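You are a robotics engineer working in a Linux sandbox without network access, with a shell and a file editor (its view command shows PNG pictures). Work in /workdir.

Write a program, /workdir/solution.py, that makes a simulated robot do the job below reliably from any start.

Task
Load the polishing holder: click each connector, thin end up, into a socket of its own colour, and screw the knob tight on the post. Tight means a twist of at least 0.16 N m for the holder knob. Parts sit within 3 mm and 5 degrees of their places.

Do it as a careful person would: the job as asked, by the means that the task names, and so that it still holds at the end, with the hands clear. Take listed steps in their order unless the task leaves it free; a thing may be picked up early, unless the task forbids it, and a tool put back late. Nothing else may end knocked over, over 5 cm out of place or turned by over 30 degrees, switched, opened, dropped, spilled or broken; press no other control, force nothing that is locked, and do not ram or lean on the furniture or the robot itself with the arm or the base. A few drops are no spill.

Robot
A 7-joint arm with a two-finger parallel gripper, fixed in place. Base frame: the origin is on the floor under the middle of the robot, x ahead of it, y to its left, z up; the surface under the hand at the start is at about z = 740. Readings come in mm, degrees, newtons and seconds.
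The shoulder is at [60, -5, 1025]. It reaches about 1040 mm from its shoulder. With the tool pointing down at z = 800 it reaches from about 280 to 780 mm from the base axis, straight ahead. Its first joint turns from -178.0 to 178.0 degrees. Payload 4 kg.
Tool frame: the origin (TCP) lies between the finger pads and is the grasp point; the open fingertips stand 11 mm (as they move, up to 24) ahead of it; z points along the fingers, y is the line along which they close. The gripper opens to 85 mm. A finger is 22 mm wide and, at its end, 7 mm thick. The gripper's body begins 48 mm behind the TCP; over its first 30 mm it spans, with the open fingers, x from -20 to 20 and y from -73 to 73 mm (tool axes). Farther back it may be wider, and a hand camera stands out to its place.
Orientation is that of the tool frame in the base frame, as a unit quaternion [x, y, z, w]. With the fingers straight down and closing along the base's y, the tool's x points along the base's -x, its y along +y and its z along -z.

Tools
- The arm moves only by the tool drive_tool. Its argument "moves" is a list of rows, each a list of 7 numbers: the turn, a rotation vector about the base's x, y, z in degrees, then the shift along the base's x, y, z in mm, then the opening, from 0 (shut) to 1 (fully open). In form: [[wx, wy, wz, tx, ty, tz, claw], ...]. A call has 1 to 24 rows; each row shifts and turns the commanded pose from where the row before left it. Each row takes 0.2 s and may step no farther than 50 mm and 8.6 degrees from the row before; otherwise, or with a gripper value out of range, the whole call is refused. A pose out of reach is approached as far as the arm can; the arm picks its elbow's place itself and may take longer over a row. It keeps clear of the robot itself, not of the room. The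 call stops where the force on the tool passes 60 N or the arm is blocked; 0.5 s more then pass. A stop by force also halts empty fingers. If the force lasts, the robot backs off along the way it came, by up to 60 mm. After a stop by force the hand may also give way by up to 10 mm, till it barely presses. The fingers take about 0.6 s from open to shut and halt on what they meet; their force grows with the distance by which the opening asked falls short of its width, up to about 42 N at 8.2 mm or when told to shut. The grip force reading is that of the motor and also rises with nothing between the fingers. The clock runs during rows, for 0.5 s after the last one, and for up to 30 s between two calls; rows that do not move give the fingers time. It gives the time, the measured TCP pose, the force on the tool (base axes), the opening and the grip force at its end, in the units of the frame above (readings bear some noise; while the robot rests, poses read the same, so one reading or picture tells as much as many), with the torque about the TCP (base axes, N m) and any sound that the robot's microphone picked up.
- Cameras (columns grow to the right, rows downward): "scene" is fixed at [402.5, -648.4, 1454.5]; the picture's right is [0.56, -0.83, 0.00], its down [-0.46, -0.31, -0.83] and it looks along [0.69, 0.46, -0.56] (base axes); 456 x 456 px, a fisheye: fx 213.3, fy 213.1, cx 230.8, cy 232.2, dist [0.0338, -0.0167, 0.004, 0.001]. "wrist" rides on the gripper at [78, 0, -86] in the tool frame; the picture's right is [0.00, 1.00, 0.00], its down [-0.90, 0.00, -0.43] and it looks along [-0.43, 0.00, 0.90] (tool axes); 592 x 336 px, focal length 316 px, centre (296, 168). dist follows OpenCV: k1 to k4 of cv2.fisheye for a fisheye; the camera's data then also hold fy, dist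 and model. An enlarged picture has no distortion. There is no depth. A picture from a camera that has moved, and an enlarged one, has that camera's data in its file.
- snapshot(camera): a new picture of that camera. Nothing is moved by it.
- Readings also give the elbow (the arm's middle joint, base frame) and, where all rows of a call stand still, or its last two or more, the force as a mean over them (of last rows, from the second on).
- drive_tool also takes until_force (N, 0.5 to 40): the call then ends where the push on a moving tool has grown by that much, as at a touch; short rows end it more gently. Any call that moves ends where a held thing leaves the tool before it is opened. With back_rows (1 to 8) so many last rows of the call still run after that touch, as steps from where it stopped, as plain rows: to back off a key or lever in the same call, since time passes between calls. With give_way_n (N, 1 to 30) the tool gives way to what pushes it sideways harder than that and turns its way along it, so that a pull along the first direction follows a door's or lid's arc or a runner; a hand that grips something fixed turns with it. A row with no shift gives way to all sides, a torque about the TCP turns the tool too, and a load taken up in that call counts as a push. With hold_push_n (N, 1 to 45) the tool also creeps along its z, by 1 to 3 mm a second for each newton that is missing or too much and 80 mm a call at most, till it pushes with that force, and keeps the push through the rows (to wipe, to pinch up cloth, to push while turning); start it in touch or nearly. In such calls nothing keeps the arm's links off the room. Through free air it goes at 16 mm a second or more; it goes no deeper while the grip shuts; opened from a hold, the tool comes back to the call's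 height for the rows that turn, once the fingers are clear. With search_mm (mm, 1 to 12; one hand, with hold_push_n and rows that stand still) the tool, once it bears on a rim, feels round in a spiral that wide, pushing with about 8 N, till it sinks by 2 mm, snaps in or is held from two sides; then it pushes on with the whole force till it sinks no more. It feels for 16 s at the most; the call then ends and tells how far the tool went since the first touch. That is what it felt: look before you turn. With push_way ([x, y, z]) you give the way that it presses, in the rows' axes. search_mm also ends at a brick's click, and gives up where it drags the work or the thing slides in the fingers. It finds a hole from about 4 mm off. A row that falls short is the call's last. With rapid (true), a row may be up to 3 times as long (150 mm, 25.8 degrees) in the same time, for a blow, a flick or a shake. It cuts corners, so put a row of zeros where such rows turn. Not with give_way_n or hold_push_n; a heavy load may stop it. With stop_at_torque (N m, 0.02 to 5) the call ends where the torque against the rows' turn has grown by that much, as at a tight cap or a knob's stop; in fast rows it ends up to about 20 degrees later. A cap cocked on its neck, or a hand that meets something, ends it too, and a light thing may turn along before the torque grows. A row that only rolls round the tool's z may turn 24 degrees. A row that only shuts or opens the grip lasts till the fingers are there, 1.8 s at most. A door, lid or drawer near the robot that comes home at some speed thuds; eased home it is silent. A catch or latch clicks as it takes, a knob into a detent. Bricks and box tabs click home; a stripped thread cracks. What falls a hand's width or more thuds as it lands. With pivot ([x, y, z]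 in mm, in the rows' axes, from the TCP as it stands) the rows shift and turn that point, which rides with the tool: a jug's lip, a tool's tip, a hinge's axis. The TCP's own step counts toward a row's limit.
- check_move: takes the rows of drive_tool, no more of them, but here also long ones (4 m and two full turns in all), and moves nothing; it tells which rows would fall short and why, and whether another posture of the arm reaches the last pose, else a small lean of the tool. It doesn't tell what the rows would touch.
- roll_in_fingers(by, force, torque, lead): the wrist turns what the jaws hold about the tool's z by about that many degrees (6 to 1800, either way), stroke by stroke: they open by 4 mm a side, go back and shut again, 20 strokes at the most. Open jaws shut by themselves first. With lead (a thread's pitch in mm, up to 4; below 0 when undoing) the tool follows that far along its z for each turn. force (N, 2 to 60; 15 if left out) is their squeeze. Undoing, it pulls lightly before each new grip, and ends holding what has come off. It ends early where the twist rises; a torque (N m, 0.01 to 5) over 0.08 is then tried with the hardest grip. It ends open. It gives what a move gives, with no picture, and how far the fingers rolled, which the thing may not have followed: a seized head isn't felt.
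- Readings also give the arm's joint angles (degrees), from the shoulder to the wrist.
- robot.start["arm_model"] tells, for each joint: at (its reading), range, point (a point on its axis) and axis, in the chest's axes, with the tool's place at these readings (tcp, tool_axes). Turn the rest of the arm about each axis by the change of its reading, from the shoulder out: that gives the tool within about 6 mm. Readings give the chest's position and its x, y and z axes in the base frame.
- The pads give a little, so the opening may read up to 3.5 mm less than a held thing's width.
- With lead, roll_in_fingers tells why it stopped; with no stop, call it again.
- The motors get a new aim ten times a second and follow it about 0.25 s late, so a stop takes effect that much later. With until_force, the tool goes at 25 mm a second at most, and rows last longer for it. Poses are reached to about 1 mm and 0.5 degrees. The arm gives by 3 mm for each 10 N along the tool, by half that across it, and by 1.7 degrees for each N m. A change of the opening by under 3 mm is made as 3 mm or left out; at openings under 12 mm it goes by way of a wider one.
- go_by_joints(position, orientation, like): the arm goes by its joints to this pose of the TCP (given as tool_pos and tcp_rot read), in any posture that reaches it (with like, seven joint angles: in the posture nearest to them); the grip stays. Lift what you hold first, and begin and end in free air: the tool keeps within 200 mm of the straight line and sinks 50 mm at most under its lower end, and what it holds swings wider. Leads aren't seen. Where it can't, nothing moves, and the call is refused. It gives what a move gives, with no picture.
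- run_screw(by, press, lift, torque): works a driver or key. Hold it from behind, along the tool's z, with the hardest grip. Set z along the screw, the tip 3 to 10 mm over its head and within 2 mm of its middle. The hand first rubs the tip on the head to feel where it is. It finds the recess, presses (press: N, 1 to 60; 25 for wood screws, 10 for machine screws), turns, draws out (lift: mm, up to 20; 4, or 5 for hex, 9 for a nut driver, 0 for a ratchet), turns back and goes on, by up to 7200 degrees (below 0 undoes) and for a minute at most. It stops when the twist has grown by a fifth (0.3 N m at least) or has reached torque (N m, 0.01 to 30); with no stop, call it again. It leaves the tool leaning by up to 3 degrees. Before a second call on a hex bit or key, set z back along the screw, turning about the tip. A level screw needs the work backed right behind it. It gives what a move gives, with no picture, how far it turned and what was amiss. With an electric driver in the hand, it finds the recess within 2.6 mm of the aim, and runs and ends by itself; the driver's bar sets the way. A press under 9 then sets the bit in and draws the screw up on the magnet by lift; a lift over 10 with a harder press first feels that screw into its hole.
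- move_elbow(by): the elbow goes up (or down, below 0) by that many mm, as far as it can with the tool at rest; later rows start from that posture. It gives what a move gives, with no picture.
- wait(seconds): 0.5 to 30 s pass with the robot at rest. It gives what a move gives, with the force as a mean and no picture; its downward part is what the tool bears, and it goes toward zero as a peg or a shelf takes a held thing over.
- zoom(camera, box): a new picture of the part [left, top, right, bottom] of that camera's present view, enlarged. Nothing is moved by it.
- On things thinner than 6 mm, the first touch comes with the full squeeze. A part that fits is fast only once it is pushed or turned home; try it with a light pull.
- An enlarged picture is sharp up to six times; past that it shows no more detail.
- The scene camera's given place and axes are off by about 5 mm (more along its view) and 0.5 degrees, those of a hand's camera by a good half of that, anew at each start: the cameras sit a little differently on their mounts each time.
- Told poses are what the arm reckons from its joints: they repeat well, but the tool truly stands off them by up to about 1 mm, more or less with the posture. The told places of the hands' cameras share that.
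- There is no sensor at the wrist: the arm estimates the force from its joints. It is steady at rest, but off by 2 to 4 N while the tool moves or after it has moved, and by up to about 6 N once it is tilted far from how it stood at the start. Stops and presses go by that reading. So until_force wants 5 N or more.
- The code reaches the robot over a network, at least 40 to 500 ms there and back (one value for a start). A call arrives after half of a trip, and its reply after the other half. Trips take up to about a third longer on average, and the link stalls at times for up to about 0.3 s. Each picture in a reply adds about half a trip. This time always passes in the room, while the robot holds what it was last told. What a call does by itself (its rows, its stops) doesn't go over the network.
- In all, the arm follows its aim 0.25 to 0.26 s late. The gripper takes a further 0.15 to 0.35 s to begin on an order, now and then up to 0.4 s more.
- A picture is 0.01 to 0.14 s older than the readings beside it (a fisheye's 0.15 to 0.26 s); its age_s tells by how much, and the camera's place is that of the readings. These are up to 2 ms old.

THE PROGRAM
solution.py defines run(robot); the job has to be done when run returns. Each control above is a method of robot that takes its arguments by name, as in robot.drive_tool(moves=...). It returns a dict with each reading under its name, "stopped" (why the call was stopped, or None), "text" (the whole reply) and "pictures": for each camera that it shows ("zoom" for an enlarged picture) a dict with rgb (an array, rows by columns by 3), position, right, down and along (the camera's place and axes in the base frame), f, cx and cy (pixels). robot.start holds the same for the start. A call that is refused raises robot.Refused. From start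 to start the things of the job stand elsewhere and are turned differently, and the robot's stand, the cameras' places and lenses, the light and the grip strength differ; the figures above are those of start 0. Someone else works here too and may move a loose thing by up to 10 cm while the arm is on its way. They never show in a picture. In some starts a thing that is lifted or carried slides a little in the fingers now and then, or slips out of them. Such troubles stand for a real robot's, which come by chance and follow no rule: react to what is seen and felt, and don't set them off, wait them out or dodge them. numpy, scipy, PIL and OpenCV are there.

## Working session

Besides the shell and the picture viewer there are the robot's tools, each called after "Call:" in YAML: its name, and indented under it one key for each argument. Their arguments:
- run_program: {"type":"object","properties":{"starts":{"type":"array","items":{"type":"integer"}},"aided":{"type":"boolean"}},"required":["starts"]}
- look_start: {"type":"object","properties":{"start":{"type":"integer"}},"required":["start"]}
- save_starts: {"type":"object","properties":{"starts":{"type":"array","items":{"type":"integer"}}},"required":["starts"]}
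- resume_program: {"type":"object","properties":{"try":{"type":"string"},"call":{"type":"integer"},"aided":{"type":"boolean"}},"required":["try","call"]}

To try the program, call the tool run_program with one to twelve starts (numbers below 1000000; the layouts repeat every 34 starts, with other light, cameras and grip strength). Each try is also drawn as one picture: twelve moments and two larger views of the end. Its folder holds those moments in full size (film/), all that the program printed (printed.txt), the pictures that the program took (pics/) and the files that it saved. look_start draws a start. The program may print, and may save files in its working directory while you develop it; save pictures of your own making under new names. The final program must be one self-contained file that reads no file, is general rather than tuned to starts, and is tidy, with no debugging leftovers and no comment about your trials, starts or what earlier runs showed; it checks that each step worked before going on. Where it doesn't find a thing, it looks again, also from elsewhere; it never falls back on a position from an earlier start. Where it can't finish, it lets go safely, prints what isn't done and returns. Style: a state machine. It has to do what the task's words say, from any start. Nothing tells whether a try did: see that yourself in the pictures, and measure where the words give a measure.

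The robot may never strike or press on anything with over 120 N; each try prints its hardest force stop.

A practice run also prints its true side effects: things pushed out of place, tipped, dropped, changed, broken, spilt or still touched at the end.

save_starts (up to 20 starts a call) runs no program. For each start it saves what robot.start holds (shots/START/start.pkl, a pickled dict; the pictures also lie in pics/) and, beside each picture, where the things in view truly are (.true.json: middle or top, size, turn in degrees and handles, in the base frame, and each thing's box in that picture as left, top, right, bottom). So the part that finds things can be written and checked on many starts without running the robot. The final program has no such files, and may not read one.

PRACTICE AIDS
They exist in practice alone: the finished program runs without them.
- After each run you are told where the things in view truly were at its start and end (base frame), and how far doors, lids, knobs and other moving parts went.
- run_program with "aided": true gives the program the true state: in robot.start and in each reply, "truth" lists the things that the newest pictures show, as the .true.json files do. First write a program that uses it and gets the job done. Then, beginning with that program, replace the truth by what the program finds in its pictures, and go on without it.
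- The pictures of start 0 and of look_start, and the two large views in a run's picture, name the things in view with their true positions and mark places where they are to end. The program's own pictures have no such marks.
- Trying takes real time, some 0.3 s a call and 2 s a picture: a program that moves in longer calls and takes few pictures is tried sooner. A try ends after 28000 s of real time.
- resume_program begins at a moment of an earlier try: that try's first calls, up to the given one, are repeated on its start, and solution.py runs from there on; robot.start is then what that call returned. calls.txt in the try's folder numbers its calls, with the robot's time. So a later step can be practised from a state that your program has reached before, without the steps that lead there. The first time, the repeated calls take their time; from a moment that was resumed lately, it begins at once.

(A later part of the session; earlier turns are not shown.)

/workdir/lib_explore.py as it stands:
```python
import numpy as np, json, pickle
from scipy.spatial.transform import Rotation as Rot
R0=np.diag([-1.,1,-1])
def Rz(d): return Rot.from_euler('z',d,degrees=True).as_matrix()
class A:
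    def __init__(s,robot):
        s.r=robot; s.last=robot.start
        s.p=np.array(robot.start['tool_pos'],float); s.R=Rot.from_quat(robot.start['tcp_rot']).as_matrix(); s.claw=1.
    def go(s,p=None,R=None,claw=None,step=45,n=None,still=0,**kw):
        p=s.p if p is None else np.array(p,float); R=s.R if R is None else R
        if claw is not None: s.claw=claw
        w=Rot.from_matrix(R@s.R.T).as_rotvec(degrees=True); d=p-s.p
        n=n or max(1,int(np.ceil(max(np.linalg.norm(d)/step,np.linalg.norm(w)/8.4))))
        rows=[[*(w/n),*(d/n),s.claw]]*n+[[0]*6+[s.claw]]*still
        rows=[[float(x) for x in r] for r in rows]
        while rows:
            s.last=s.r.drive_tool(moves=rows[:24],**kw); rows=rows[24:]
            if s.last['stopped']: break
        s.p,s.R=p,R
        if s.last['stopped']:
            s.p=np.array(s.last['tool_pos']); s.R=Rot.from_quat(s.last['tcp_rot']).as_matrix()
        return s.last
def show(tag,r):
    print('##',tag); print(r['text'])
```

Call:
run_program:
  starts: [6]

```text
start 6: the program ran to its end; ended at 69 s after 63 calls; force stops 0; side effects: none; picture: runs/005_start6/film.png
truly, at the start (base frame, mm): polishing holder middle [598.0, 63.0, 772.0], turned -90.0 degrees; blue connector middle [409.0, 176.0, 772.0], turned -94.0 degrees; beige connector middle [430.0, 31.0, 772.0], turned -99.0 degrees; teal connector middle [418.0, 304.0, 772.0], turned -94.0 degrees; blue connector middle [421.0, -32.0, 772.0], turned -99.0 degrees; beige connector middle [416.0, 272.0, 772.0], turned -94.0 degrees; teal connector middle [406.0, 144.0, 772.0], turned -94.0 degrees; blue connector middle [411.0, -95.0, 772.0], turned -99.0 degrees; beige connector middle [413.0, 240.0, 772.0], turned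 -94.0 degrees; teal connector middle [426.0, -1.0, 772.0], turned -99.0 degrees; blue connector middle [411.0, 208.0, 772.0], turned -94.0 degrees; beige connector middle [416.0, -64.0, 772.0], turned -99.0 degrees; teal connector middle [435.0, 63.0, 772.0], turned -99.0 degrees; holder knob middle [643.0, -126.0, 754.0], turned -122.0 degrees; connector rack middle [423.0, -16.0, 748.0], turned -99.0 degrees; connector rack middle [412.0, 224.0, 748.0], turned -94.0 degrees
truly, at the end (base frame, mm): polishing holder middle [598.0, 63.0, 772.0], turned -90.0 degrees; beige connector middle [430.0, 31.0, 772.0], turned -99.0 degrees; blue connector middle [421.0, -32.0, 772.0], turned -99.0 degrees; teal connector middle [406.0, 144.0, 772.0], turned -94.0 degrees; blue connector middle [411.0, -95.0, 772.0], turned -99.0 degrees; teal connector middle [426.0, -1.0, 772.0], turned -99.0 degrees; beige connector middle [416.0, -64.0, 772.0], turned -99.0 degrees; teal connector middle [435.0, 63.0, 772.0], turned -99.0 degrees; holder knob middle [643.0, -126.0, 754.0], turned -122.0 degrees; connector rack middle [423.0, -16.0, 748.0], turned -99.0 degrees; rubber strip middle [470.0, -465.0, 744.0], turned -88.0 degrees
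None [577.1, 62.8, 881.5] [-27.8, 62.1, -77.8, 83.5, 60.6, 82.3, 129.4]
None [619.7, 62.9, 881.2] [-11.2, 72.2, -71.1, 41.7, 54.5, 108.9, 150.5]
None [527.3, 62.9, 861.7] [-34.8, 46.7, -70.1, 121.6, 87.4, 49.8, 92.8]
None [582.4, 48.2, 881.7] [-29.6, 67.7, -85.9, 82.4, 67.3, 89.2, 172.9]
None [584.5, 47.6, 881.5] [-24.3, 88.7, -117.6, 82.4, 92.4, 117.3, 175.2]
None [583.1, 44.1, 880.8] [-25.2, 89.7, -119.1, 83.1, 92.7, 117.5, 175.6]
None [565.3, 115.8, 895.8] [-20.7, 69.2, -80.7, 65.3, 49.9, 96.1, 69.0]
None [530.9, 105.3, 859.5] [-19.0, 72.3, -81.6, 71.9, 56.2, 99.4, 90.8]
None [531.2, 105.8, 872.2] [-29.9, 59.8, -84.4, 109.8, 79.4, 72.0, 63.1]
None [398.1, 10.5, 881.0] [-41.3, 65.9, -88.7, 102.3, 50.9, 93.4, 83.8]
None [361.0, 10.2, 848.6] [-52.9, 44.8, -86.6, 144.9, 85.1, 52.4, 47.5]
None [402.3, -32.9, 852.6] [-61.6, 83.6, -108.9, 120.3, 70.2, 89.9, 160.7]
None [404.0, 5.4, 884.2] [-32.0, 63.6, -85.4, 102.1, 55.3, 100.0, 115.8]
None [583.3, -83.6, 908.6] [-9.6, 66.0, -11.7, 29.8, 13.2, 117.4, 146.9]
None [551.1, -83.3, 911.6] [-21.1, 44.0, -24.4, 71.7, 17.1, 80.8, 139.1]
None [492.1, -83.7, 884.8] [-43.1, 22.3, -34.2, 128.0, 44.4, 8.9, 113.9]
1 85.2 0.0
0.6 51.1 0.2
0.25 21.1 0.0
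0.1 8.4 0.1
0 0.0 27.0
```

```bash
cd /workdir; ls runs/005_start6 | head; python3 - <<'E'
import pickle,numpy as np,cv2
S=pickle.load(open('runs/005_start6/geo.pkl','rb'))
for i,s in enumerate(S): print(i,s['tag'],s['pic']['f'],s['pic']['cx'],s['pic']['cy'],end=' | ')
idx=[5,14,15,21,24,27,28,30,32,34,35,36]
L=[S[i]['pic']['rgb'] for i in idx]
m=np.vstack([np.hstack(L[i*3:i*3+3]) for i in range(4)])
cv2.imwrite('v/a.png',m[...,::-1])
E
```

```text
calls.txt
film
film.png
geo.pkl
pics
printed.txt
solution.py
0 holder 315.6 296.0 168.0 | 1 holder 631.2 296.0 168.0 | 2 holder 315.6 296.0 168.0 | 3 holder 631.2 296.0 168.0 | 4 holder 315.6 296.0 168.0 | 5 holder 631.2 296.0 168.0 | 6 holder 315.6 296.0 168.0 | 7 holder 631.2 296.0 168.0 | 8 holder 315.6 296.0 168.0 | 9 holder 631.2 296.0 168.0 | 10 holder 315.6 296.0 168.0 | 11 holder 631.2 296.0 168.0 | 12 holder 315.6 296.0 168.0 | 13 holder 631.2 296.0 168.0 | 14 sock 1893.5 296.0 168.0 | 15 post 946.4 296.0 168.0 | 16 rack 315.6 296.0 168.0 | 17 rack 631.2 296.0 168.0 | 18 conn 1262.4 296.0 168.0 | 19 rack 315.6 296.0 168.0 | 20 rack 631.2 296.0 168.0 | 21 conn 1262.4 296.0 168.0 | 22 rack 315.6 296.0 168.0 | 23 rack 631.2 296.0 168.0 | 24 conn 1262.4 296.0 168.0 | 25 rack 315.6 296.0 168.0 | 26 rack 631.2 296.0 168.0 | 27 conn 1262.4 296.0 168.0 | 28 knob 1262.4 296.0 168.0 | 29 knob 1262.4 296.0 168.0 | 30 knob 1262.4 296.0 168.0 | 31 fingers 315.6 296.0 168.0 | 32 fingers 315.6 296.0 168.0 | 33 fingers 315.6 296.0 168.0 | 34 fingers 315.6 296.0 168.0 | 35 fingers 315.6 296.0 168.0 | 36 fingers 946.4 296.0 -47.9 | 
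```

View /workdir/v/a.png

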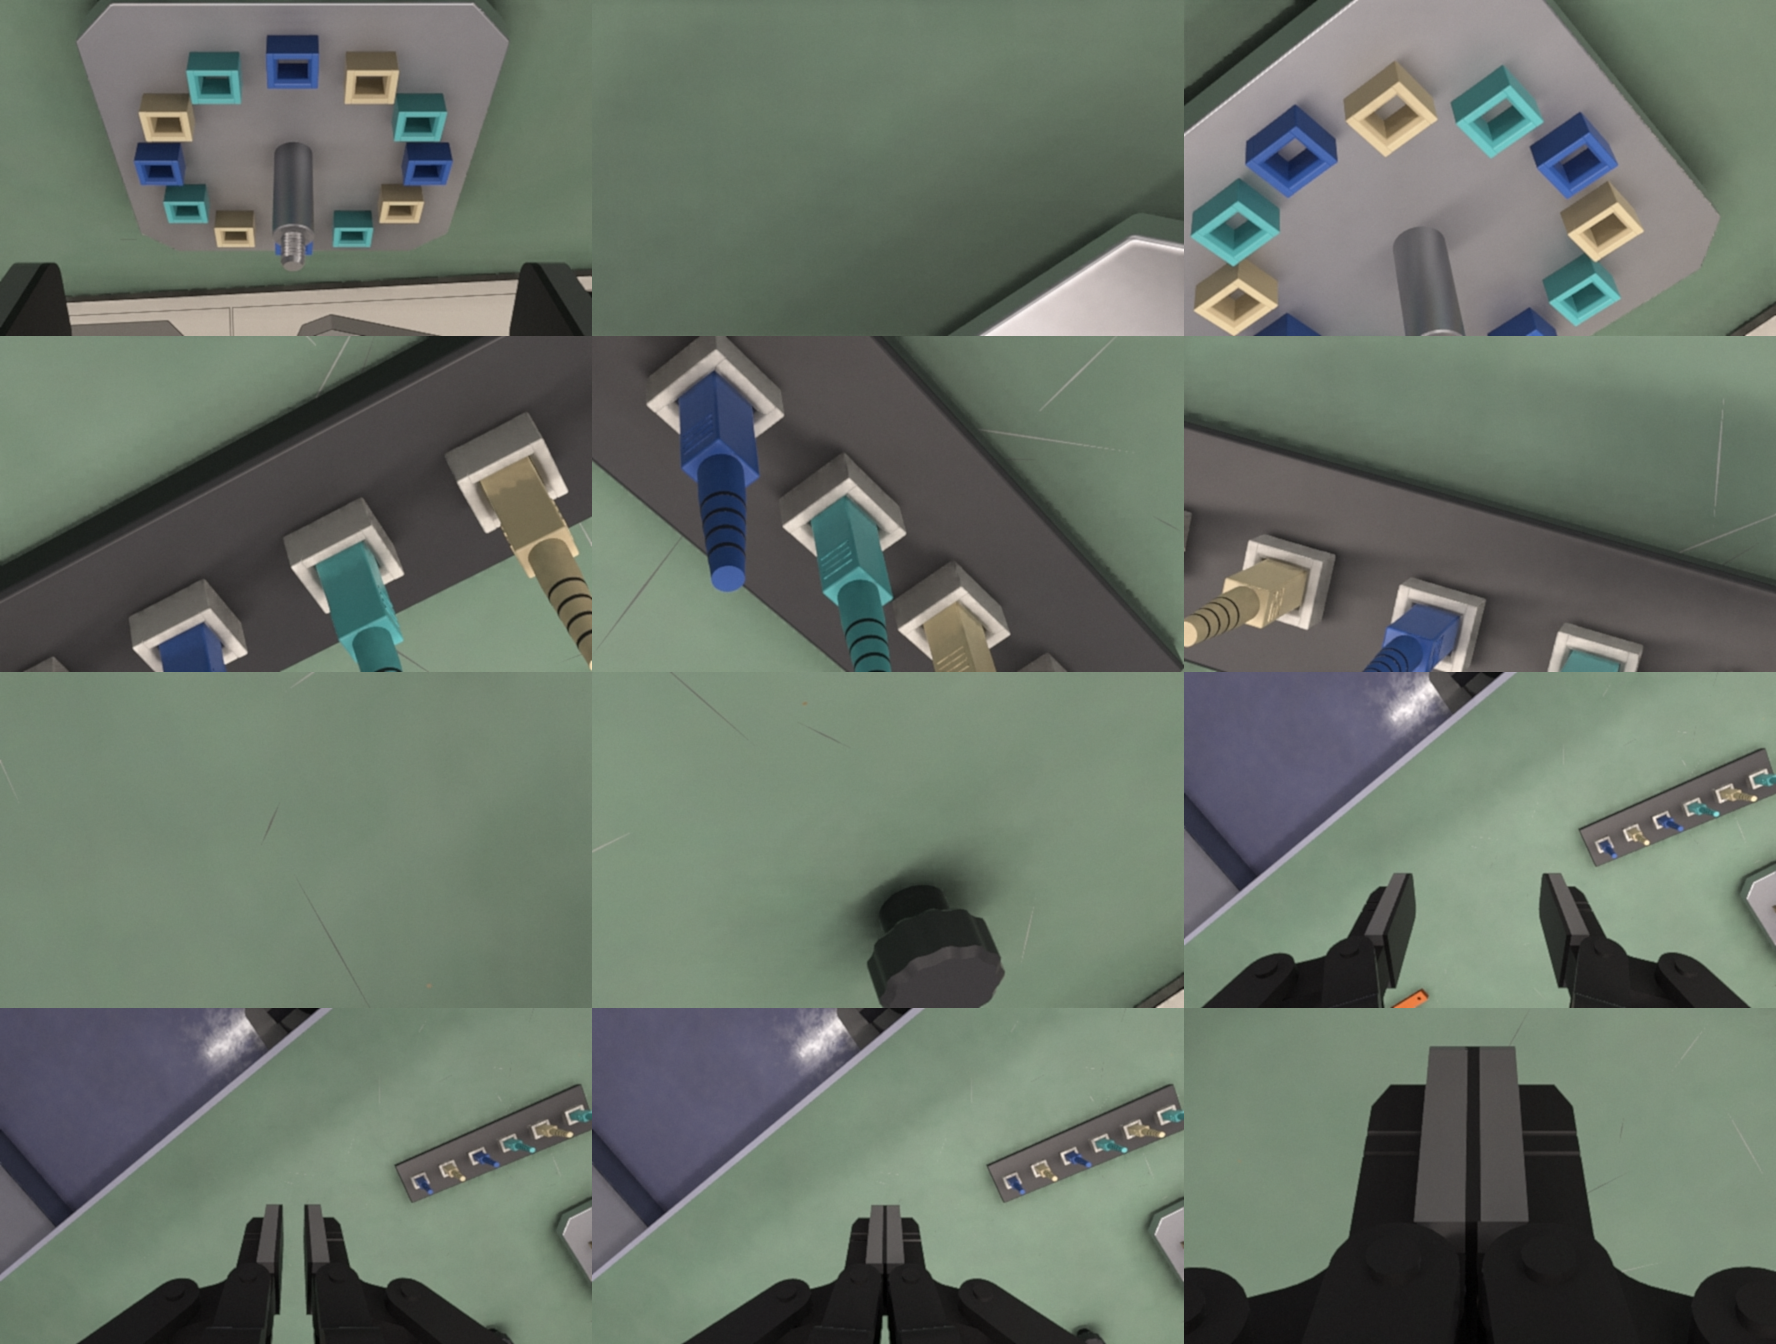

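```bash
cd /workdir; cat >> lib_explore.py <<'E'
def Ry(d): return Rot.from_euler('y',d,degrees=True).as_matrix()
def Rx(d): return Rot.from_euler('x',d,degrees=True).as_matrix()
CAM=np.array([76.7,0,-86.6]); AL=np.array([-0.4302,0,0.9028])
def RC(yaw=0,tilt=20): return Rz(yaw)@Ry(-tilt)@np.diag([1.,-1,-1])
def flip(a,p=(450,0,1000),tilt=0):
    r=a.r.go_by_joints(position=list(map(float,p)),orientation=Rot.from_matrix(RC(0,tilt)).as_quat().tolist(),like=[0,20,0,90,0,70,0])
    a.last=r; a.p=np.array(p,float); a.R=RC(0,tilt); return r
def brief(r): return {k:v for k,v in r.items() if k not in('pictures','truth','text')}
E
cat lib_explore.py > solution.py; cat >> solution.py <<'E'
def run(robot):
    a=A(robot); shots=[]
    def shot(tag,z=1,c=(296,168)):
        if z==1: p=robot.snapshot(camera='wrist')['pictures']['wrist']
        else: p=robot.zoom(camera='wrist',box=[c[0]-296/z,c[1]-168/z,c[0]+296/z,c[1]+168/z])['pictures']['zoom']
        shots.append(dict(tag=tag,pic=p,read=brief(a.last)))
    def scene(tag,P,z):
        c=robot.start['pictures']['scene']; d=np.array(P)-c['position']; x,y,w=d@c['right'],d@c['down'],d@c['along']
        th=np.arctan2(np.hypot(x,y),w); r=c['f']*th*(1+c['dist'][0]*th**2+c['dist'][1]*th**4)/np.hypot(x,y)
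        u,v=c['cx']+r*x,c['cy']+r*y; h=228/z
        shots.append(dict(tag=tag,pic=robot.zoom(camera='scene',box=[u-h,v-h,u+h,v+h])['pictures']['zoom'],read=brief(a.last)))
    def look(t,R,d):
        a.go(np.array(t)-R@(CAM+AL*d),R,still=3)
        print(a.last['stopped'],np.round(a.last['tool_pos']-a.p,1),a.last['tool_pos'],a.last['joint angles'])
    print(flip(a)['text'])
    a.go(still=2); print(a.last['text'])
    shot('survey')
    a.go([450,0,1000],RC(0,45),still=2); shot('survey45')
    print([t for t in robot.snapshot(camera='scene')['truth'] if 'connector'!=t['name'][-9:]])
    a.go([500,200,950],RC(0,20),claw=.15,still=3); scene('hand',[500,200,1000],3)
    a.go([500,200,950],RC(80,20),still=3); scene('hand',[500,200,1000],6)
    a.go(claw=1,still=3); scene('leaf',[860,100,850],2.5)
    H=[659,72,760]
    for yaw,tilt,d in [(0,20,230),(0,45,230),(0,0,260),(60,10,230),(-60,10,230),(-90,0,230),(90,0,230)]:
        look(H,RC(yaw,tilt),d); shot('holder',2)
    look([611,72,760],RC(0,25),190); shot('sock',6)
    look([659,72,790],RC(0,50),200); shot('post',3)
    look([659,72,797],RC(0,65),200); shot('post',6)
    a.go([500,0,950],RC(0,20))
    K=[520,-70,768]
    for yaw,tilt,d in [(-19,20,200),(-19,65,200),(-80,60,200),(-19,-10,200),(40,10,200)]:
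        look(K,RC(yaw,tilt),d); shot('rack',1.5); shot('conn',4)
    a.go([600,-159,950],RC(0,20))
    K=[647,-159,754]
    for yaw,tilt,d in [(0,20,200),(0,65,220)]:
        look(K,RC(yaw,tilt),d); shot('knob',5)
    pickle.dump(shots,open('geo.pkl','wb'))
E
```

```text
(no output)
```

Call:
run_program:
  starts: [11]
  aided: true

```text
start 11: the program ran to its end; ended at 80 s after 54 calls; force stops 0; side effects: ph rack r is still touched; picture: runs/006_start11/film.png
truly, at the start (base frame, mm): polishing holder middle [659.0, 72.0, 772.0], turned -86.0 degrees; blue connector middle [700.0, 234.0, 772.0], turned -75.0 degrees; beige connector middle [530.0, -40.0, 772.0], turned -109.0 degrees; teal connector middle [667.0, 358.0, 772.0], turned -75.0 degrees; blue connector middle [510.0, -101.0, 772.0], turned -109.0 degrees; beige connector middle [675.0, 327.0, 772.0], turned -75.0 degrees; teal connector middle [708.0, 204.0, 772.0], turned -75.0 degrees; blue connector middle [489.0, -161.0, 772.0], turned -109.0 degrees; beige connector middle [683.0, 296.0, 772.0], turned -75.0 degrees; teal connector middle [520.0, -70.0, 772.0], turned -109.0 degrees; blue connector middle [692.0, 265.0, 772.0], turned -75.0 degrees; beige connector middle [499.0, -131.0, 772.0], turned -109.0 degrees; teal connector middle [541.0, -10.0, 772.0], turned -109.0 degrees; holder knob middle [647.0, -159.0, 754.0], turned 111.0 degrees; connector rack middle [515.0, -85.0, 748.0], turned -109.0 degrees; connector rack middle [688.0, 281.0, 748.0], turned -75.0 degrees
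truly, at the end (base frame, mm): polishing holder middle [659.0, 72.0, 772.0], turned -86.0 degrees; blue connector middle [700.0, 234.0, 772.0], turned -75.0 degrees; beige connector middle [530.0, -41.0, 772.0], turned -109.0 degrees; teal connector middle [667.0, 358.0, 772.0], turned -75.0 degrees; blue connector middle [486.0, -106.0, 753.0], turned -92.0 degrees; beige connector middle [675.0, 327.0, 772.0], turned -75.0 degrees; teal connector middle [708.0, 204.0, 772.0], turned -75.0 degrees; beige connector middle [683.0, 296.0, 772.0], turned -75.0 degrees; teal connector middle [520.0, -71.0, 772.0], turned -109.0 degrees; blue connector middle [692.0, 265.0, 772.0], turned -75.0 degrees; beige connector middle [499.0, -132.0, 772.0], turned -108.0 degrees; teal connector middle [541.0, -10.0, 772.0], turned -109.0 degrees; holder knob middle [647.0, -159.0, 754.0], turned 111.0 degrees; connector rack middle [515.0, -86.0, 748.0], turned -109.0 degrees; connector rack middle [688.0, 281.0, 748.0], turned -75.0 degrees; leaflet middle [895.0, 100.0, 873.0], turned -98.0 degrees
_torque: [-0.05, 0.27, -0.07]
grip_width: 85.3
gripper_force: 0.0
joint angles: [-7.8, 14.4, -9.6, 98.9, 2.7, 67.0, -2.8]
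elbow: [161.8, -18.9, 1432.9]
joints allow a turn about the tool's z of: [180.0, -240.0]
chest position: [-0.1, -0.1, 1024.6]
chest axes: [[1.0, 0.0, 0.0], [0.0, 1.0, 0.0], [0.0, 0.0, 1.0]]
[{'name': 'polishing holder', 'centre': [659.0, 72.0, 772.0], 'size': [132.0, 132.0, 65.0], 'yaw': -86.0, 'tilt': 0, 'foot_top_z': [740.0, 805.0]}, {'name': 'holder knob', 'centre': [647.0, -159.0, 754.0], 'size': [32.0, 32.0, 28.0], 'yaw': 111.0, 'tilt': 0, 'foot_top_z': [740.0, 768.0]}, {'name': 'connector rack', 'centre': [515.0, -85.0, 748.0], 'size': [196.0, 50.0, 16.0], 'yaw': -109.0, 'tilt': 0, 'foot_top_z': [740.0, 756.0]}, {'name': 'connector rack', 'centre': [688.0, 281.0, 748.0], 'size': [196.0, 50.0, 16.0], 'yaw': -75.0, 'tilt': 0, 'foot_top_z': [740.0, 756.0]}]
None [ 0.1 -0.3 -0.2] [638.6, 71.7, 881.2] [-142.2, -44.2, -126.5, 94.5, -52.4, 44.8, 35.3]
None [ 0.6  0.3 -0.3] [589.7, 72.3, 861.0] [-128.9, -47.8, -118.5, 129.0, -133.5, 39.6, 109.6]
None [ 0.9 -0.1 -0.7] [695.1, 71.9, 907.4] [-158.7, -58.3, -129.5, 49.1, -41.2, 86.3, 14.5]
None [1.2 0.2 0. ] [660.6, 73.0, 883.1] [-160.1, -49.0, -140.1, 71.6, -41.4, 68.5, 84.1]
None [ 0.7  0.4 -0.7] [660.1, 71.6, 882.4] [-142.3, -61.3, -109.7, 67.8, -50.0, 76.9, -37.6]
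None [ 0.4 -0.2 -0.4] [659.4, 49.6, 880.6] [-150.8, -62.4, -109.5, 63.6, -56.9, 86.4, -61.3]
None [ 0.5 -0.  -0. ] [659.5, 94.2, 881.0] [-156.4, -52.8, -140.6, 62.0, -31.5, 75.0, 101.7]
None [ 0.7 -1.3 -0.4] [580.4, 70.7, 838.7] [-140.3, -40.4, -131.8, 113.4, -72.3, 27.7, 57.9]
None [ 1.  -1.7 -0.4] [594.0, 70.3, 857.2] [-125.8, -57.2, -111.8, 132.1, -140.6, 51.5, 108.9]
None [ 1.  -1.3 -0.3] [578.8, 70.7, 844.9] [-122.3, -79.0, -111.2, 141.8, -168.0, 75.9, 107.4]
None [ 0.2 -1.3  0. ] [498.1, -63.7, 859.5] [-137.4, -49.7, -98.5, 121.6, -75.9, 52.5, 59.2]
None [ 32.  -11.7  23.9] [475.2, -55.3, 840.1] [-130.8, -60.8, -95.2, 144.8, -121.0, 58.6, 94.5]
None [ 31.8 -12.2  24.6] [538.5, -6.7, 847.7] [-149.7, -42.1, -159.9, 98.7, -151.1, -47.8, 64.4]
None [ 9.8 36.6  4.6] [553.9, -41.7, 863.5] [-175.4, -39.3, -170.2, 86.7, -175.3, -58.7, 126.8]
None [26.3 36.3  2.6] [540.8, -38.3, 864.8] [-175.3, -30.6, -170.1, 103.9, -175.2, -37.3, 150.9]
None [-36.9 101.6 -61.2] [586.7, -57.4, 784.3] [-175.3, -43.1, -168.0, 99.6, -176.4, -27.9, 140.4]
None [-31.7  96.1 -48.5] [521.4, -62.9, 769.1] [-143.6, -78.3, -120.3, 145.5, -162.2, 78.7, 85.2]
```

```bash
cd /workdir; head -14 runs/006_start11/printed.txt; python3 - <<'E'
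import pickle,numpy as np,cv2
S=pickle.load(open('runs/006_start11/geo.pkl','rb'))
for i,s in enumerate(S[:8]): print(i,s['tag'],s['read']['joint angles'])
L=[S[i]['pic']['rgb'] for i in [0,1,12,13,14,16]]
m=np.vstack([np.hstack(L[i*3:i*3+3]) for i in range(2)])
t=np.hstack([cv2.resize(S[i]['pic']['rgb'],(592,592),interpolation=cv2.INTER_CUBIC) for i in (2,3,4)])
cv2.imwrite('v/a.png',np.vstack([t,m])[...,::-1])
E
```

```text
clock: 8.6
tool_pos: [450.2, -0.2, 1000.3]
tcp_rot: [1.0, -0.002, -0.001, 0.001]
ft_force: [0.8, 0.2, 0.9]
wrist_torque: [-0.03, 0.27, -0.07]
grip_width: 85.3
gripper_force: 0.1
joint angles: [-7.8, 14.4, -9.6, 98.9, 2.7, 67.0, -2.8]
elbow: [161.8, -18.9, 1432.9]
chest position: [-0.1, -0.1, 1024.6]
chest axes: [[1.0, 0.0, 0.0], [0.0, 1.0, 0.0], [0.0, 0.0, 1.0]]
clock: 9.8
tool_pos: [450.2, -0.0, 1000.3]
tcp_rot: [1.0, -0.002, -0.001, 0.001]
0 survey [-7.8, 14.4, -9.6, 98.9, 2.7, 67.0, -2.8]
1 survey45 [0.7, -6.8, 1.0, 142.0, -12.1, 0.0, 12.4]
2 hand [-117.8, -24.4, -132.5, 106.1, -17.6, 38.8, -8.3]
3 hand [-150.6, -25.5, -151.7, 98.9, -37.3, 58.8, 95.7]
4 leaf [-150.6, -25.5, -151.7, 98.9, -37.3, 58.8, 95.7]
5 holder [-142.2, -44.2, -126.5, 94.5, -52.4, 44.8, 35.3]
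6 holder [-128.9, -47.8, -118.5, 129.0, -133.5, 39.6, 109.6]
7 holder [-158.7, -58.3, -129.5, 49.1, -41.2, 86.3, 14.5]
```

View /workdir/v/a.png

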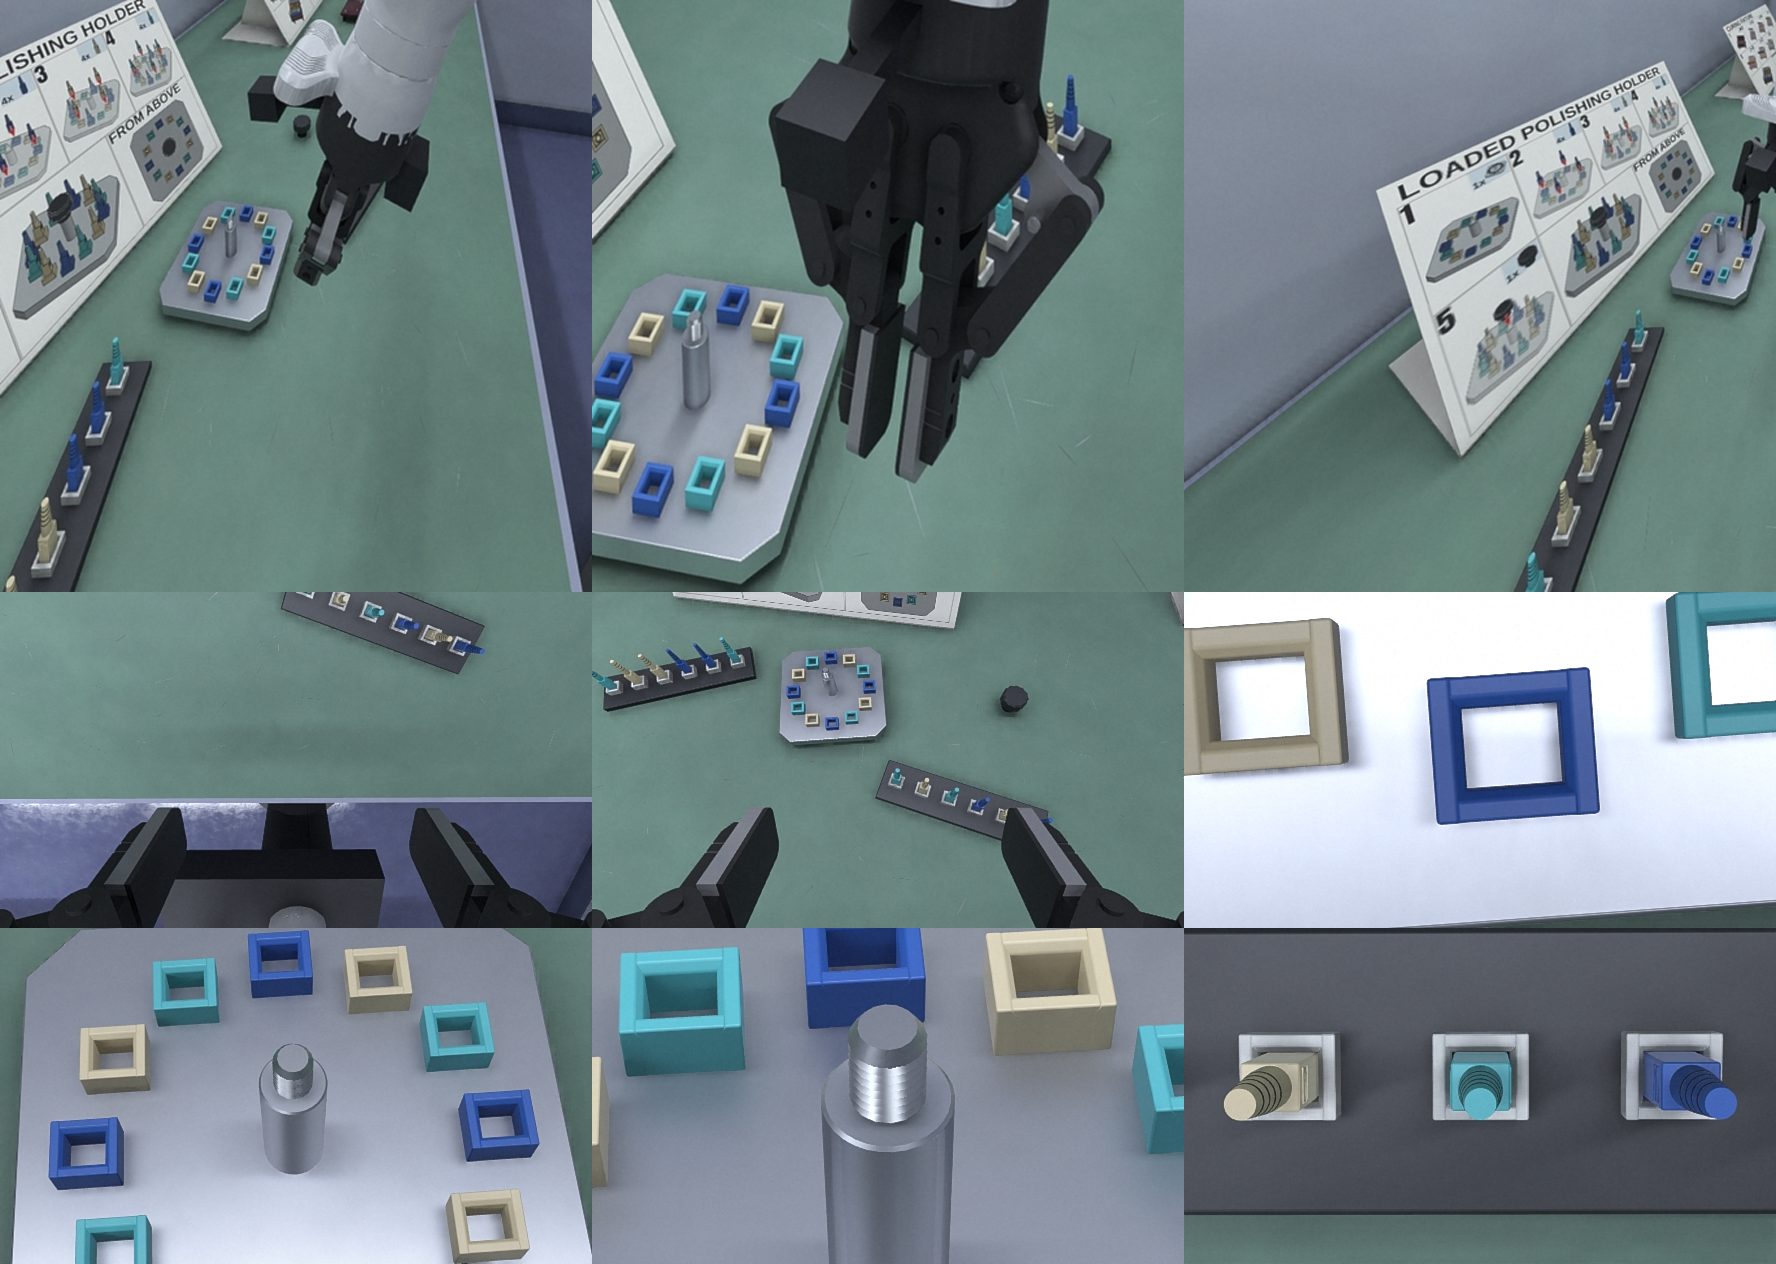

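```bash
cd /workdir; cat > geo.py <<'E'
import numpy as np,cv2,pickle
from scipy.spatial.transform import Rotation as Rot
from scipy.optimize import least_squares
from scipy.ndimage import map_coordinates
np.set_printoptions(precision=3,suppress=True,linewidth=200)
def Rz(d): return Rot.from_euler('z',d,degrees=True).as_matrix()
class V:
    def __init__(s,p):
        s.rgb=p['rgb']; s.img=cv2.GaussianBlur(p['rgb'].astype(np.float32),(0,0),0.8)
        s.C0=np.array(p['position']); M=np.array([p['right'],p['down'],p['along']]); u,_,w=np.linalg.svd(M); s.M0=u@w
        s.f0=p['f']; s.c=np.array([p['cx'],p['cy']])-0.5; s.set(np.zeros(7))
    def set(s,k):
        s.C=s.C0+s.M0.T@k[:3]; s.M=Rot.from_rotvec(k[3:6],degrees=True).as_matrix().T@s.M0; s.f=s.f0*(1+k[6]/100)
    def pr(s,P):
        q=(P-s.C)@s.M.T; return s.f*q[...,:2]/q[...,2:]+s.c
    def ray(s,uv):
        return np.append((np.array(uv)-s.c)/s.f,1)@s.M
    def onz(s,uv,z):
        d=s.ray(uv); return s.C+d*(z-s.C[2])/d[2]
def search(v,P,T,reach):
    uv=v.pr(P); t=v.pr(P+T*.1)-uv; t/=np.linalg.norm(t,axis=1,keepdims=True); n=np.c_[-t[:,1],t[:,0]]
    s=np.arange(-reach-1,reach+1.01,.5); prof=0
    for o in(-1,0,1):
        g=(uv[:,None]+n[:,None]*s[None,:,None]+o*t[:,None]).astype(np.float32)
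        prof=prof+cv2.remap(v.img,g[...,0],g[...,1],cv2.INTER_LINEAR,borderMode=cv2.BORDER_REPLICATE)/3
    g=np.linalg.norm(prof[:,2:]-prof[:,:-2],axis=2); s=s[1:-1]
    k=g[:,1:-1].argmax(1)+1; i=np.arange(len(P)); a,b,c=g[i,k-1],g[i,k],g[i,k+1]
    off=s[k]+.25*(a-c)/np.minimum(a-2*b+c,-1e-6)
    h,w=v.img.shape[:2]
    ok=(b>=a)&(b>=c)&(b>4)&(uv[:,0]>reach)&(uv[:,0]<w-reach)&(uv[:,1]>reach)&(uv[:,1]<h-reach)
    return uv+n*off[:,None],n,ok
def hidden(P,C,boxes):
    d=C-P; d=np.where(abs(d)<1e-9,1e-9,d); lo=np.array([b[0] for b in boxes]); hi=np.array([b[1] for b in boxes])
    t1=(lo[None]-P[:,None])/d[:,None]; t2=(hi[None]-P[:,None])/d[:,None]
    a=np.minimum(t1,t2).max(2); b=np.maximum(t1,t2).min(2)
    return ((b>np.maximum(a,0)+1e-4)&(a<1)).any(1)
def box_sil(c,h,C,n=4):
    "unit coords of silhouette edges"
    U=[];T=[]
    vis=lambda ax,sg:sg*(C[ax]-c[ax])>h[ax]
    for ax in range(3):
        i,j=(ax+1)%3,(ax+2)%3
        for si in(-1,1):
            for sj in(-1,1):
                if vis(i,si)!=vis(j,sj):
                    for t in np.linspace(-.7,.7,n):
                        u=np.zeros(3);u[ax]=t;u[i]=si;u[j]=sj;U.append(u);T.append(np.eye(3)[ax])
    return np.array(U),np.array(T)
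def draw(v,P,Q=None,sc=2):
    im=cv2.resize(v.rgb,None,fx=sc,fy=sc,interpolation=cv2.INTER_CUBIC)
    for u in v.pr(P): cv2.circle(im,tuple(((u+.5)*sc*16-8).astype(int).tolist()),20,(255,0,0),-1,cv2.LINE_AA,4)
    if Q is not None:
        for u in Q: cv2.circle(im,tuple(((u+.5)*sc*16-8).astype(int).tolist()),14,(255,255,0),-1,cv2.LINE_AA,4)
    return im
E
cat > fit_holder.py <<'E'
from geo import *
S=pickle.load(open('runs/006_start11/geo.pkl','rb'))
vs=[V(S[i]['pic']) for i in range(5,15)]
# dims: R, ox, oy, ix, iy, h ; pose x y ztop yaw; cam 7 ; per view offsets
x=np.r_[48,7.6,6.9,4.9,4.2,8, 659,72,760,-86, np.zeros(7), np.zeros(6*len(vs))]
ang=np.radians(np.arange(12)*30); ring=np.c_[np.cos(ang),np.sin(ang),0*ang]
def local(x,k,U,inner):
    h=np.where(inner[:,None],[x[3],x[4],x[5]/2],[x[1],x[2],x[5]/2]); return ring[k]*x[0]+U*h-[0,0,x[5]/2]
def world(x,L,j):
    e=x[17+6*j:23+6*j]; return L@(Rot.from_rotvec(e[3:],degrees=True).as_matrix()@Rz(x[9])).T+x[6:9]+e[:3]
def build(x,j):
    v=vs[j]; v.set(x[10:17]); C=(v.C-x[6:9])@Rz(x[9]); K=[];U=[];T=[];I=[]
    for k in range(12):
        c=ring[k]*x[0]-[0,0,x[5]/2]
        u,t=box_sil(c,[x[1],x[2],x[5]/2],C); K+=[k]*len(u);U+=list(u);T+=list(t);I+=[False]*len(u)
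        for ax in(0,1):
            for sg in(-1,1):
                wall=sg*(C[ax]-c[ax])<x[3+ax]
                for q in(-.3,0,.3):
                    u=np.zeros(3);u[ax]=sg;u[1-ax]=q;u[2]=-1 if wall else 1
                    K.append(k);U.append(u);T.append(np.eye(3)[1-ax]);I.append(True)
    K,U,T,I=map(np.array,(K,U,T,I)); L=local(x,K,U,I)
    B=[([-7,-7,-8],[7,7,45])]
    for k in range(12):
        c=ring[k]*x[0]
        for sg in(-1,1):
            B.append((c+[min(sg*x[1],sg*x[3])+.05,-x[2]+.05,-7.9],c+[max(sg*x[1],sg*x[3])-.05,x[2]-.05,-.05]))
            B.append((c+[-x[1]+.05,min(sg*x[2],sg*x[4])+.05,-7.9],c+[x[1]-.05,max(sg*x[2],sg*x[4])-.05,-.05]))
    m=~hidden(L,C,B); return K[m],U[m],T[m],I[m]
for it,mm in enumerate([3,3,2,1.5,1,.7,.6,.6]):
    obs=[]
    for j,v in enumerate(vs):
        K,U,T,I=build(x,j)
        if it<3: K,U,T,I=K[~I],U[~I],T[~I],I[~I]
        Q,n,ok=search(v,world(x,local(x,K,U,I),j),T@Rz(x[9]).T,max(2,round(mm*v.f/210)))
        obs.append((K[ok],U[ok],I[ok],Q[ok],n[ok]))
    def res(y):
        r=[]
        for j,(v,(K,U,I,Q,n)) in enumerate(zip(vs,obs)):
            v.set(y[10:17]); r.append(((v.pr(world(y,local(y,K,U,I),j))-Q)*n).sum(1)/v.f*210/.1)
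        return np.concatenate(r)
    def full(y):
        r=res(y); r=np.sign(r)*np.sqrt(np.log1p(r*r))
        return np.r_[r,y[10:17]/[3,3,3,.3,.3,.3,1],(y[17:].reshape(-1,6)/[.3,.3,.3,.05,.05,.05]).ravel(),(y[3:5]-[4.9,4.2])*.01]
    x=least_squares(full,x,max_nfev=15).x
    print(x[:17],np.median(abs(res(x)))*.1)
print(x[17:].reshape(-1,6))
ims=[draw(vs[j],world(x,local(x,*obs[j][:3]),j),obs[j][3],1.5) for j in(0,1,7,9)]
cv2.imwrite('v/a.png',np.vstack([np.hstack(ims[:2]),np.hstack(ims[2:])])[...,::-1])
E
time python3 fit_holder.py
```

```text
[ 45.916   7.329   6.552   4.9     4.2     8.326 659.128  71.655 761.58  -85.86   -0.349  -0.902  13.785  -0.349  -0.121   0.108   1.847] 0.09844407840674324
[ 47.923   7.666   6.842   4.9     4.2     8.712 658.787  71.678 766.452 -85.697  -0.587   1.009   3.008  -0.287  -0.059  -0.041   0.381] 0.06265669427965856
[ 47.981   7.681   6.849   4.9     4.2     8.731 658.795  71.678 766.5   -85.668  -0.662   1.119   3.061  -0.263  -0.039  -0.071   0.207] 0.051073195701031575
[ 48.022   7.697   6.859   4.871   4.063   8.694 658.779  71.681 766.384 -85.681  -0.632   1.279   2.115  -0.228  -0.046  -0.06    0.523] 0.06270229884947522
[ 48.039   7.704   6.86    4.864   4.066   8.725 658.781  71.683 766.396 -85.672  -0.641   1.297   2.377  -0.223  -0.043  -0.07    0.376] 0.05691111570768083
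[ 48.054   7.709   6.862   4.859   4.066   8.727 658.793  71.679 766.398 -85.671  -0.643   1.283   2.412  -0.225  -0.043  -0.069   0.323] 0.0534969414307076
[ 48.05    7.709   6.861   4.858   4.067   8.725 658.794  71.678 766.403 -85.669  -0.652   1.291   2.397  -0.224  -0.04   -0.071   0.334] 0.05416157870842673
[ 48.054   7.709   6.862   4.857   4.066   8.724 658.794  71.678 766.404 -85.667  -0.648   1.289   2.396  -0.224  -0.041  -0.072   0.327] 0.05363664488687264
[[ 0.182  0.022 -0.008  0.005  0.009  0.005]
 [ 0.069  0.144  0.119  0.008 -0.051  0.013]
 [ 0.009 -0.132 -0.23   0.003  0.036 -0.01 ]
 [-0.074  0.039 -0.008  0.006  0.017  0.029]
 [-0.083  0.113  0.014 -0.015  0.044 -0.009]
 [ 0.109  0.07   0.347  0.029 -0.004 -0.001]
 [-0.1    0.062 -0.121  0.028  0.015  0.003]
 [ 0.001  0.056 -0.077 -0.007  0.009 -0.004]
 [-0.086 -0.173  0.044  0.004 -0.021 -0.006]
 [-0.039 -0.202 -0.08   0.015 -0.002 -0.02 ]]
real	0m7.430s
user	0m13.090s
sys	0m0.180s
```

View /workdir/v/a.png

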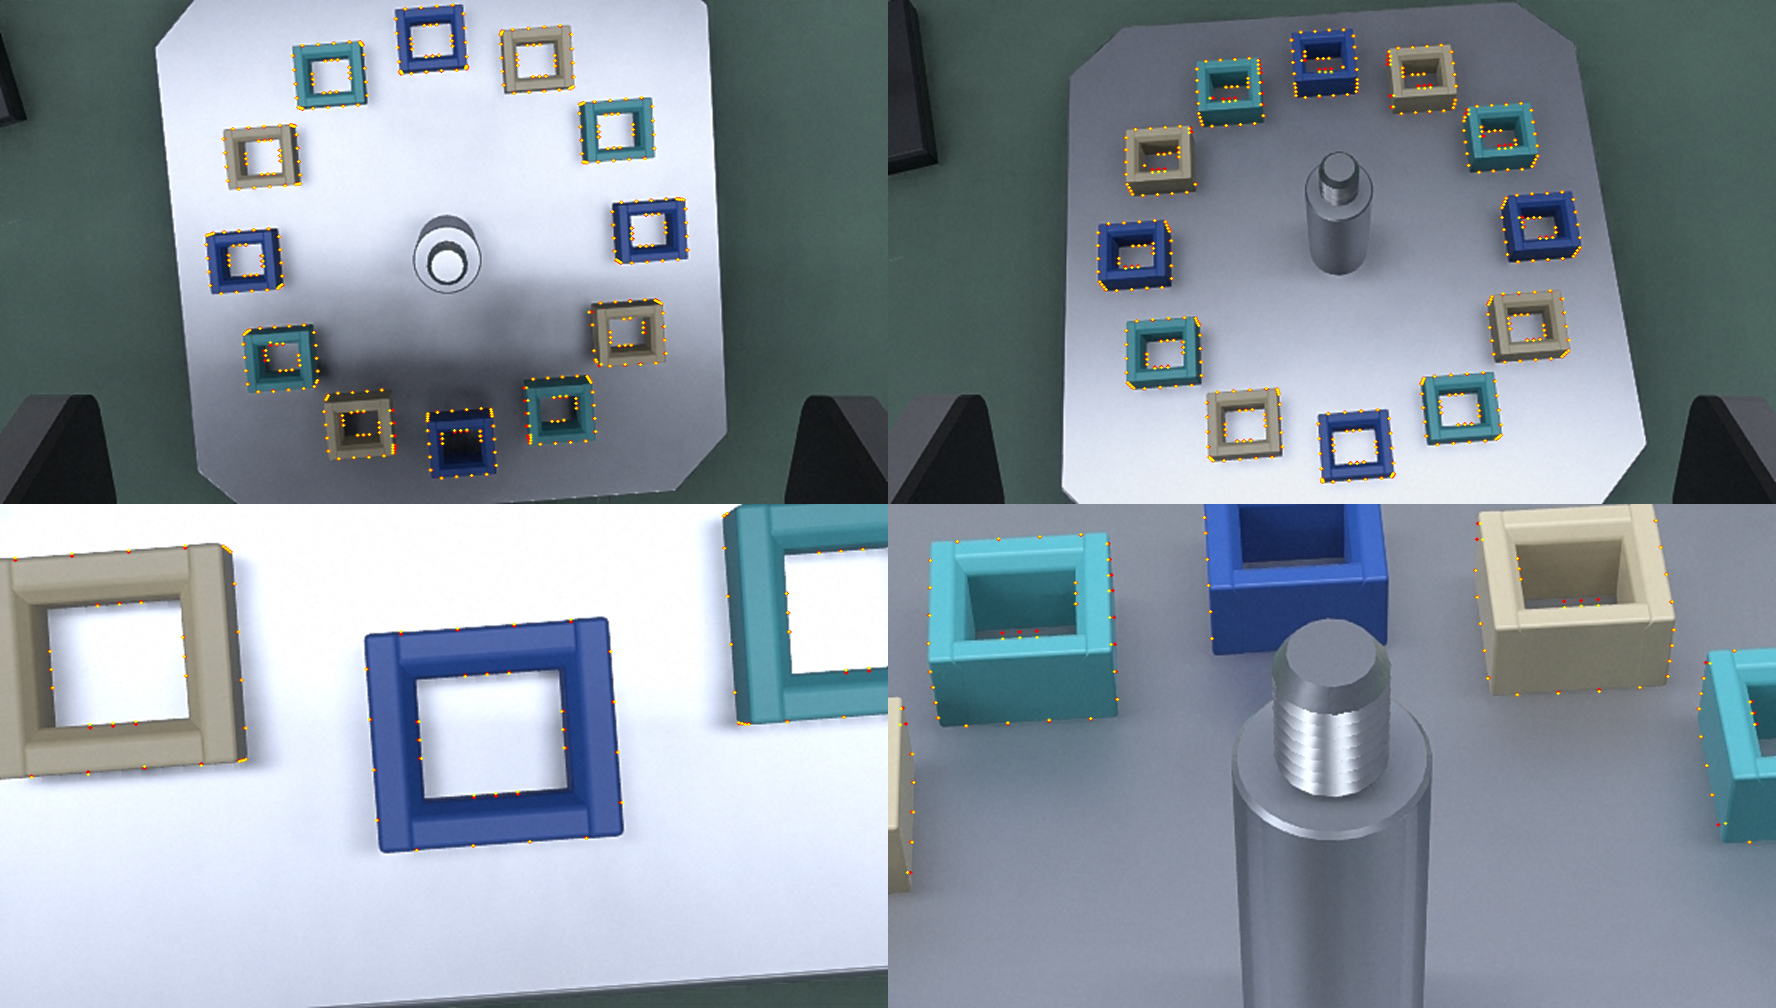

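```bash
cd /workdir; cat > fit_rack.py <<'E'
from geo import *
S=pickle.load(open('runs/006_start11/geo.pkl','rb'))
k=np.array([-0.648,1.289,2.396,-0.224,-0.041,-0.072,0.327])
vs=[V(S[i]['pic']) for i in (15,16,17,18,19,20)]
for v in vs: v.set(k)
def ring_sil(z,r,C,c,full=False):
    a=np.arctan2(C[1]-c[1],C[0]-c[0]); return a
# x: pose(4) pitch, ox oy h, bx by btop, r0 r1 tip, plate hx hy ; conn offsets 6x2
x=np.r_[515,-85,748,-109, 32, 8,7,8, 4.5,3.7,25, 3.2,2,49, 98,25, np.zeros(12), np.zeros(3*len(vs))]
def pts(x,j,sel=None):
    v=vs[j]; C=(v.C-x0[:3])@Rz(x0[3]); P=[];T=[];B=[]
    for i in range(6):
        c=np.array([(i-2.5)*x[4],0,0]); c0=np.array([(i-2.5)*32,0,0]); e=np.r_[x[16+2*i:18+2*i],0]
        u,t=box_sil(c0+[0,0,4],[8,7,4],C); P+=list(c+[0,0,x[7]/2]+u*[x[5],x[6],x[7]/2]);T+=list(t)
        u,t=box_sil(c0+[0,0,12.5],[4.5,3.7,12.5],C,6); P+=list(c+e+[0,0,x[10]/2]+u*[x[8],x[9],x[10]/2]);T+=list(t)
        a=np.arctan2(C[1],C[0]-c0[0]); s=np.array([-np.sin(a),np.cos(a),0])
        if np.hypot(C[1],C[0]-c0[0])>45:
          for q in np.linspace(.1,.9,5):
            for sg in(-1,1):
                P.append(c+e+[0,0,x[10]+q*(x[13]-x[10])]+sg*s*(x[11]+q*(x[12]-x[11])));T.append([0,0,1])
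        for b in a+np.pi+np.linspace(-1.2,1.2,5):
            P.append(c+e+[x[12]*np.cos(b),x[12]*np.sin(b),x[13]]);T.append([-np.sin(b),np.cos(b),0])
        B+=[(c+[-x[5]+.1,-x[6]+.1,0],c+[x[5]-.1,x[6]-.1,x[7]-.1]),(c+e+[-x[8]+.1,-x[9]+.1,0],c+e+[x[8]-.1,x[9]-.1,x[10]-.1]),(c+e+[-1.4,-1.4,0],c+e+[1.4,1.4,x[13]-.1])]
    u,t=box_sil([0,0,-4],[98,25,4],C,20); m=u[:,2]>.9; P+=list(u[m]*[x[14],x[15],0]);T+=list(t[m])
    P=np.array(P);T=np.array(T,float)
    if sel is None: sel=~hidden(P,C,B)
    return P[sel]@Rz(x[3]).T+x[:3]+x[28+3*j:31+3*j],T[sel]@Rz(x[3]).T,sel
x0=x.copy()
for it,mm in enumerate([2,2,1.5,1,.7,.6,.6]):
    obs=[]
    for j,v in enumerate(vs):
        P,T,sel=pts(x,j); Q,n,ok=search(v,P,T,max(2,round(mm*v.f/210))); sel[sel]=ok; obs.append((sel,Q[ok],n[ok]))
    def res(y): return np.concatenate([((v.pr(pts(y,j,o[0])[0])-o[1])*o[2]).sum(1)/v.f*210/.1 for j,(v,o) in enumerate(zip(vs,obs))])
    def full(y):
        r=res(y); r=np.sign(r)*np.sqrt(np.log1p(r*r))
        return np.r_[r,y[16:]/.3,(y-x0)*.01]
    x=least_squares(full,x,max_nfev=6).x
    print(x[:16],np.median(abs(res(x)))*.1)
print(x[16:28],x[28:])
ims=[draw(vs[j],pts(x,j,obs[j][0])[0],obs[j][1],1.5) for j in(0,1,3,5)]
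cv2.imwrite('v/a.png',np.vstack([np.hstack(ims[:2]),np.hstack(ims[2:])])[...,::-1])
E
time python3 fit_rack.py
```

```text
[ 514.904  -85.679  747.503 -108.801   32.05     7.651    7.001    9.326    4.62     3.702   25.548    3.538    2.04    49.831   97.779   24.8  ] 0.20277167658792142
[ 514.938  -85.625  747.43  -108.784   32.068    7.788    7.016    8.939    4.486    3.698   25.522    3.59     2.086   49.826   97.801   24.787] 0.15821855710445695
[ 514.937  -85.611  747.48  -108.788   32.06     7.814    7.019    8.763    4.458    3.67    25.351    3.573    2.134   49.479   97.758   24.757] 0.13010116404939362
[ 514.931  -85.602  747.506 -108.793   32.056    7.826    7.013    8.717    4.476    3.615   25.318    3.576    2.145   49.41    97.748   24.727] 0.0998014907079232
[ 514.932  -85.595  747.538 -108.793   32.048    7.838    7.011    8.676    4.481    3.607   25.319    3.564    2.152   49.363   97.724   24.72 ] 0.09063552957975282
[ 514.932  -85.591  747.541 -108.792   32.045    7.84     7.009    8.681    4.479    3.606   25.32     3.575    2.147   49.374   97.72    24.719] 0.09056077272457011
[ 514.932  -85.594  747.533 -108.793   32.045    7.841    7.01     8.686    4.478    3.606   25.343    3.576    2.149   49.379   97.723   24.722] 0.09004155745553208
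[-0.056  0.063  0.001  0.047  0.052  0.002  0.082  0.029  0.132  0.067  0.158  0.046] [ 0.064 -0.018 -0.405  0.104 -0.043 -0.269  0.118 -0.146 -0.091  0.006 -0.062 -0.141 -0.137  0.18   0.627 -0.159  0.09   0.279]
real	0m26.734s
user	0m30.442s
sys	0m0.083s
```

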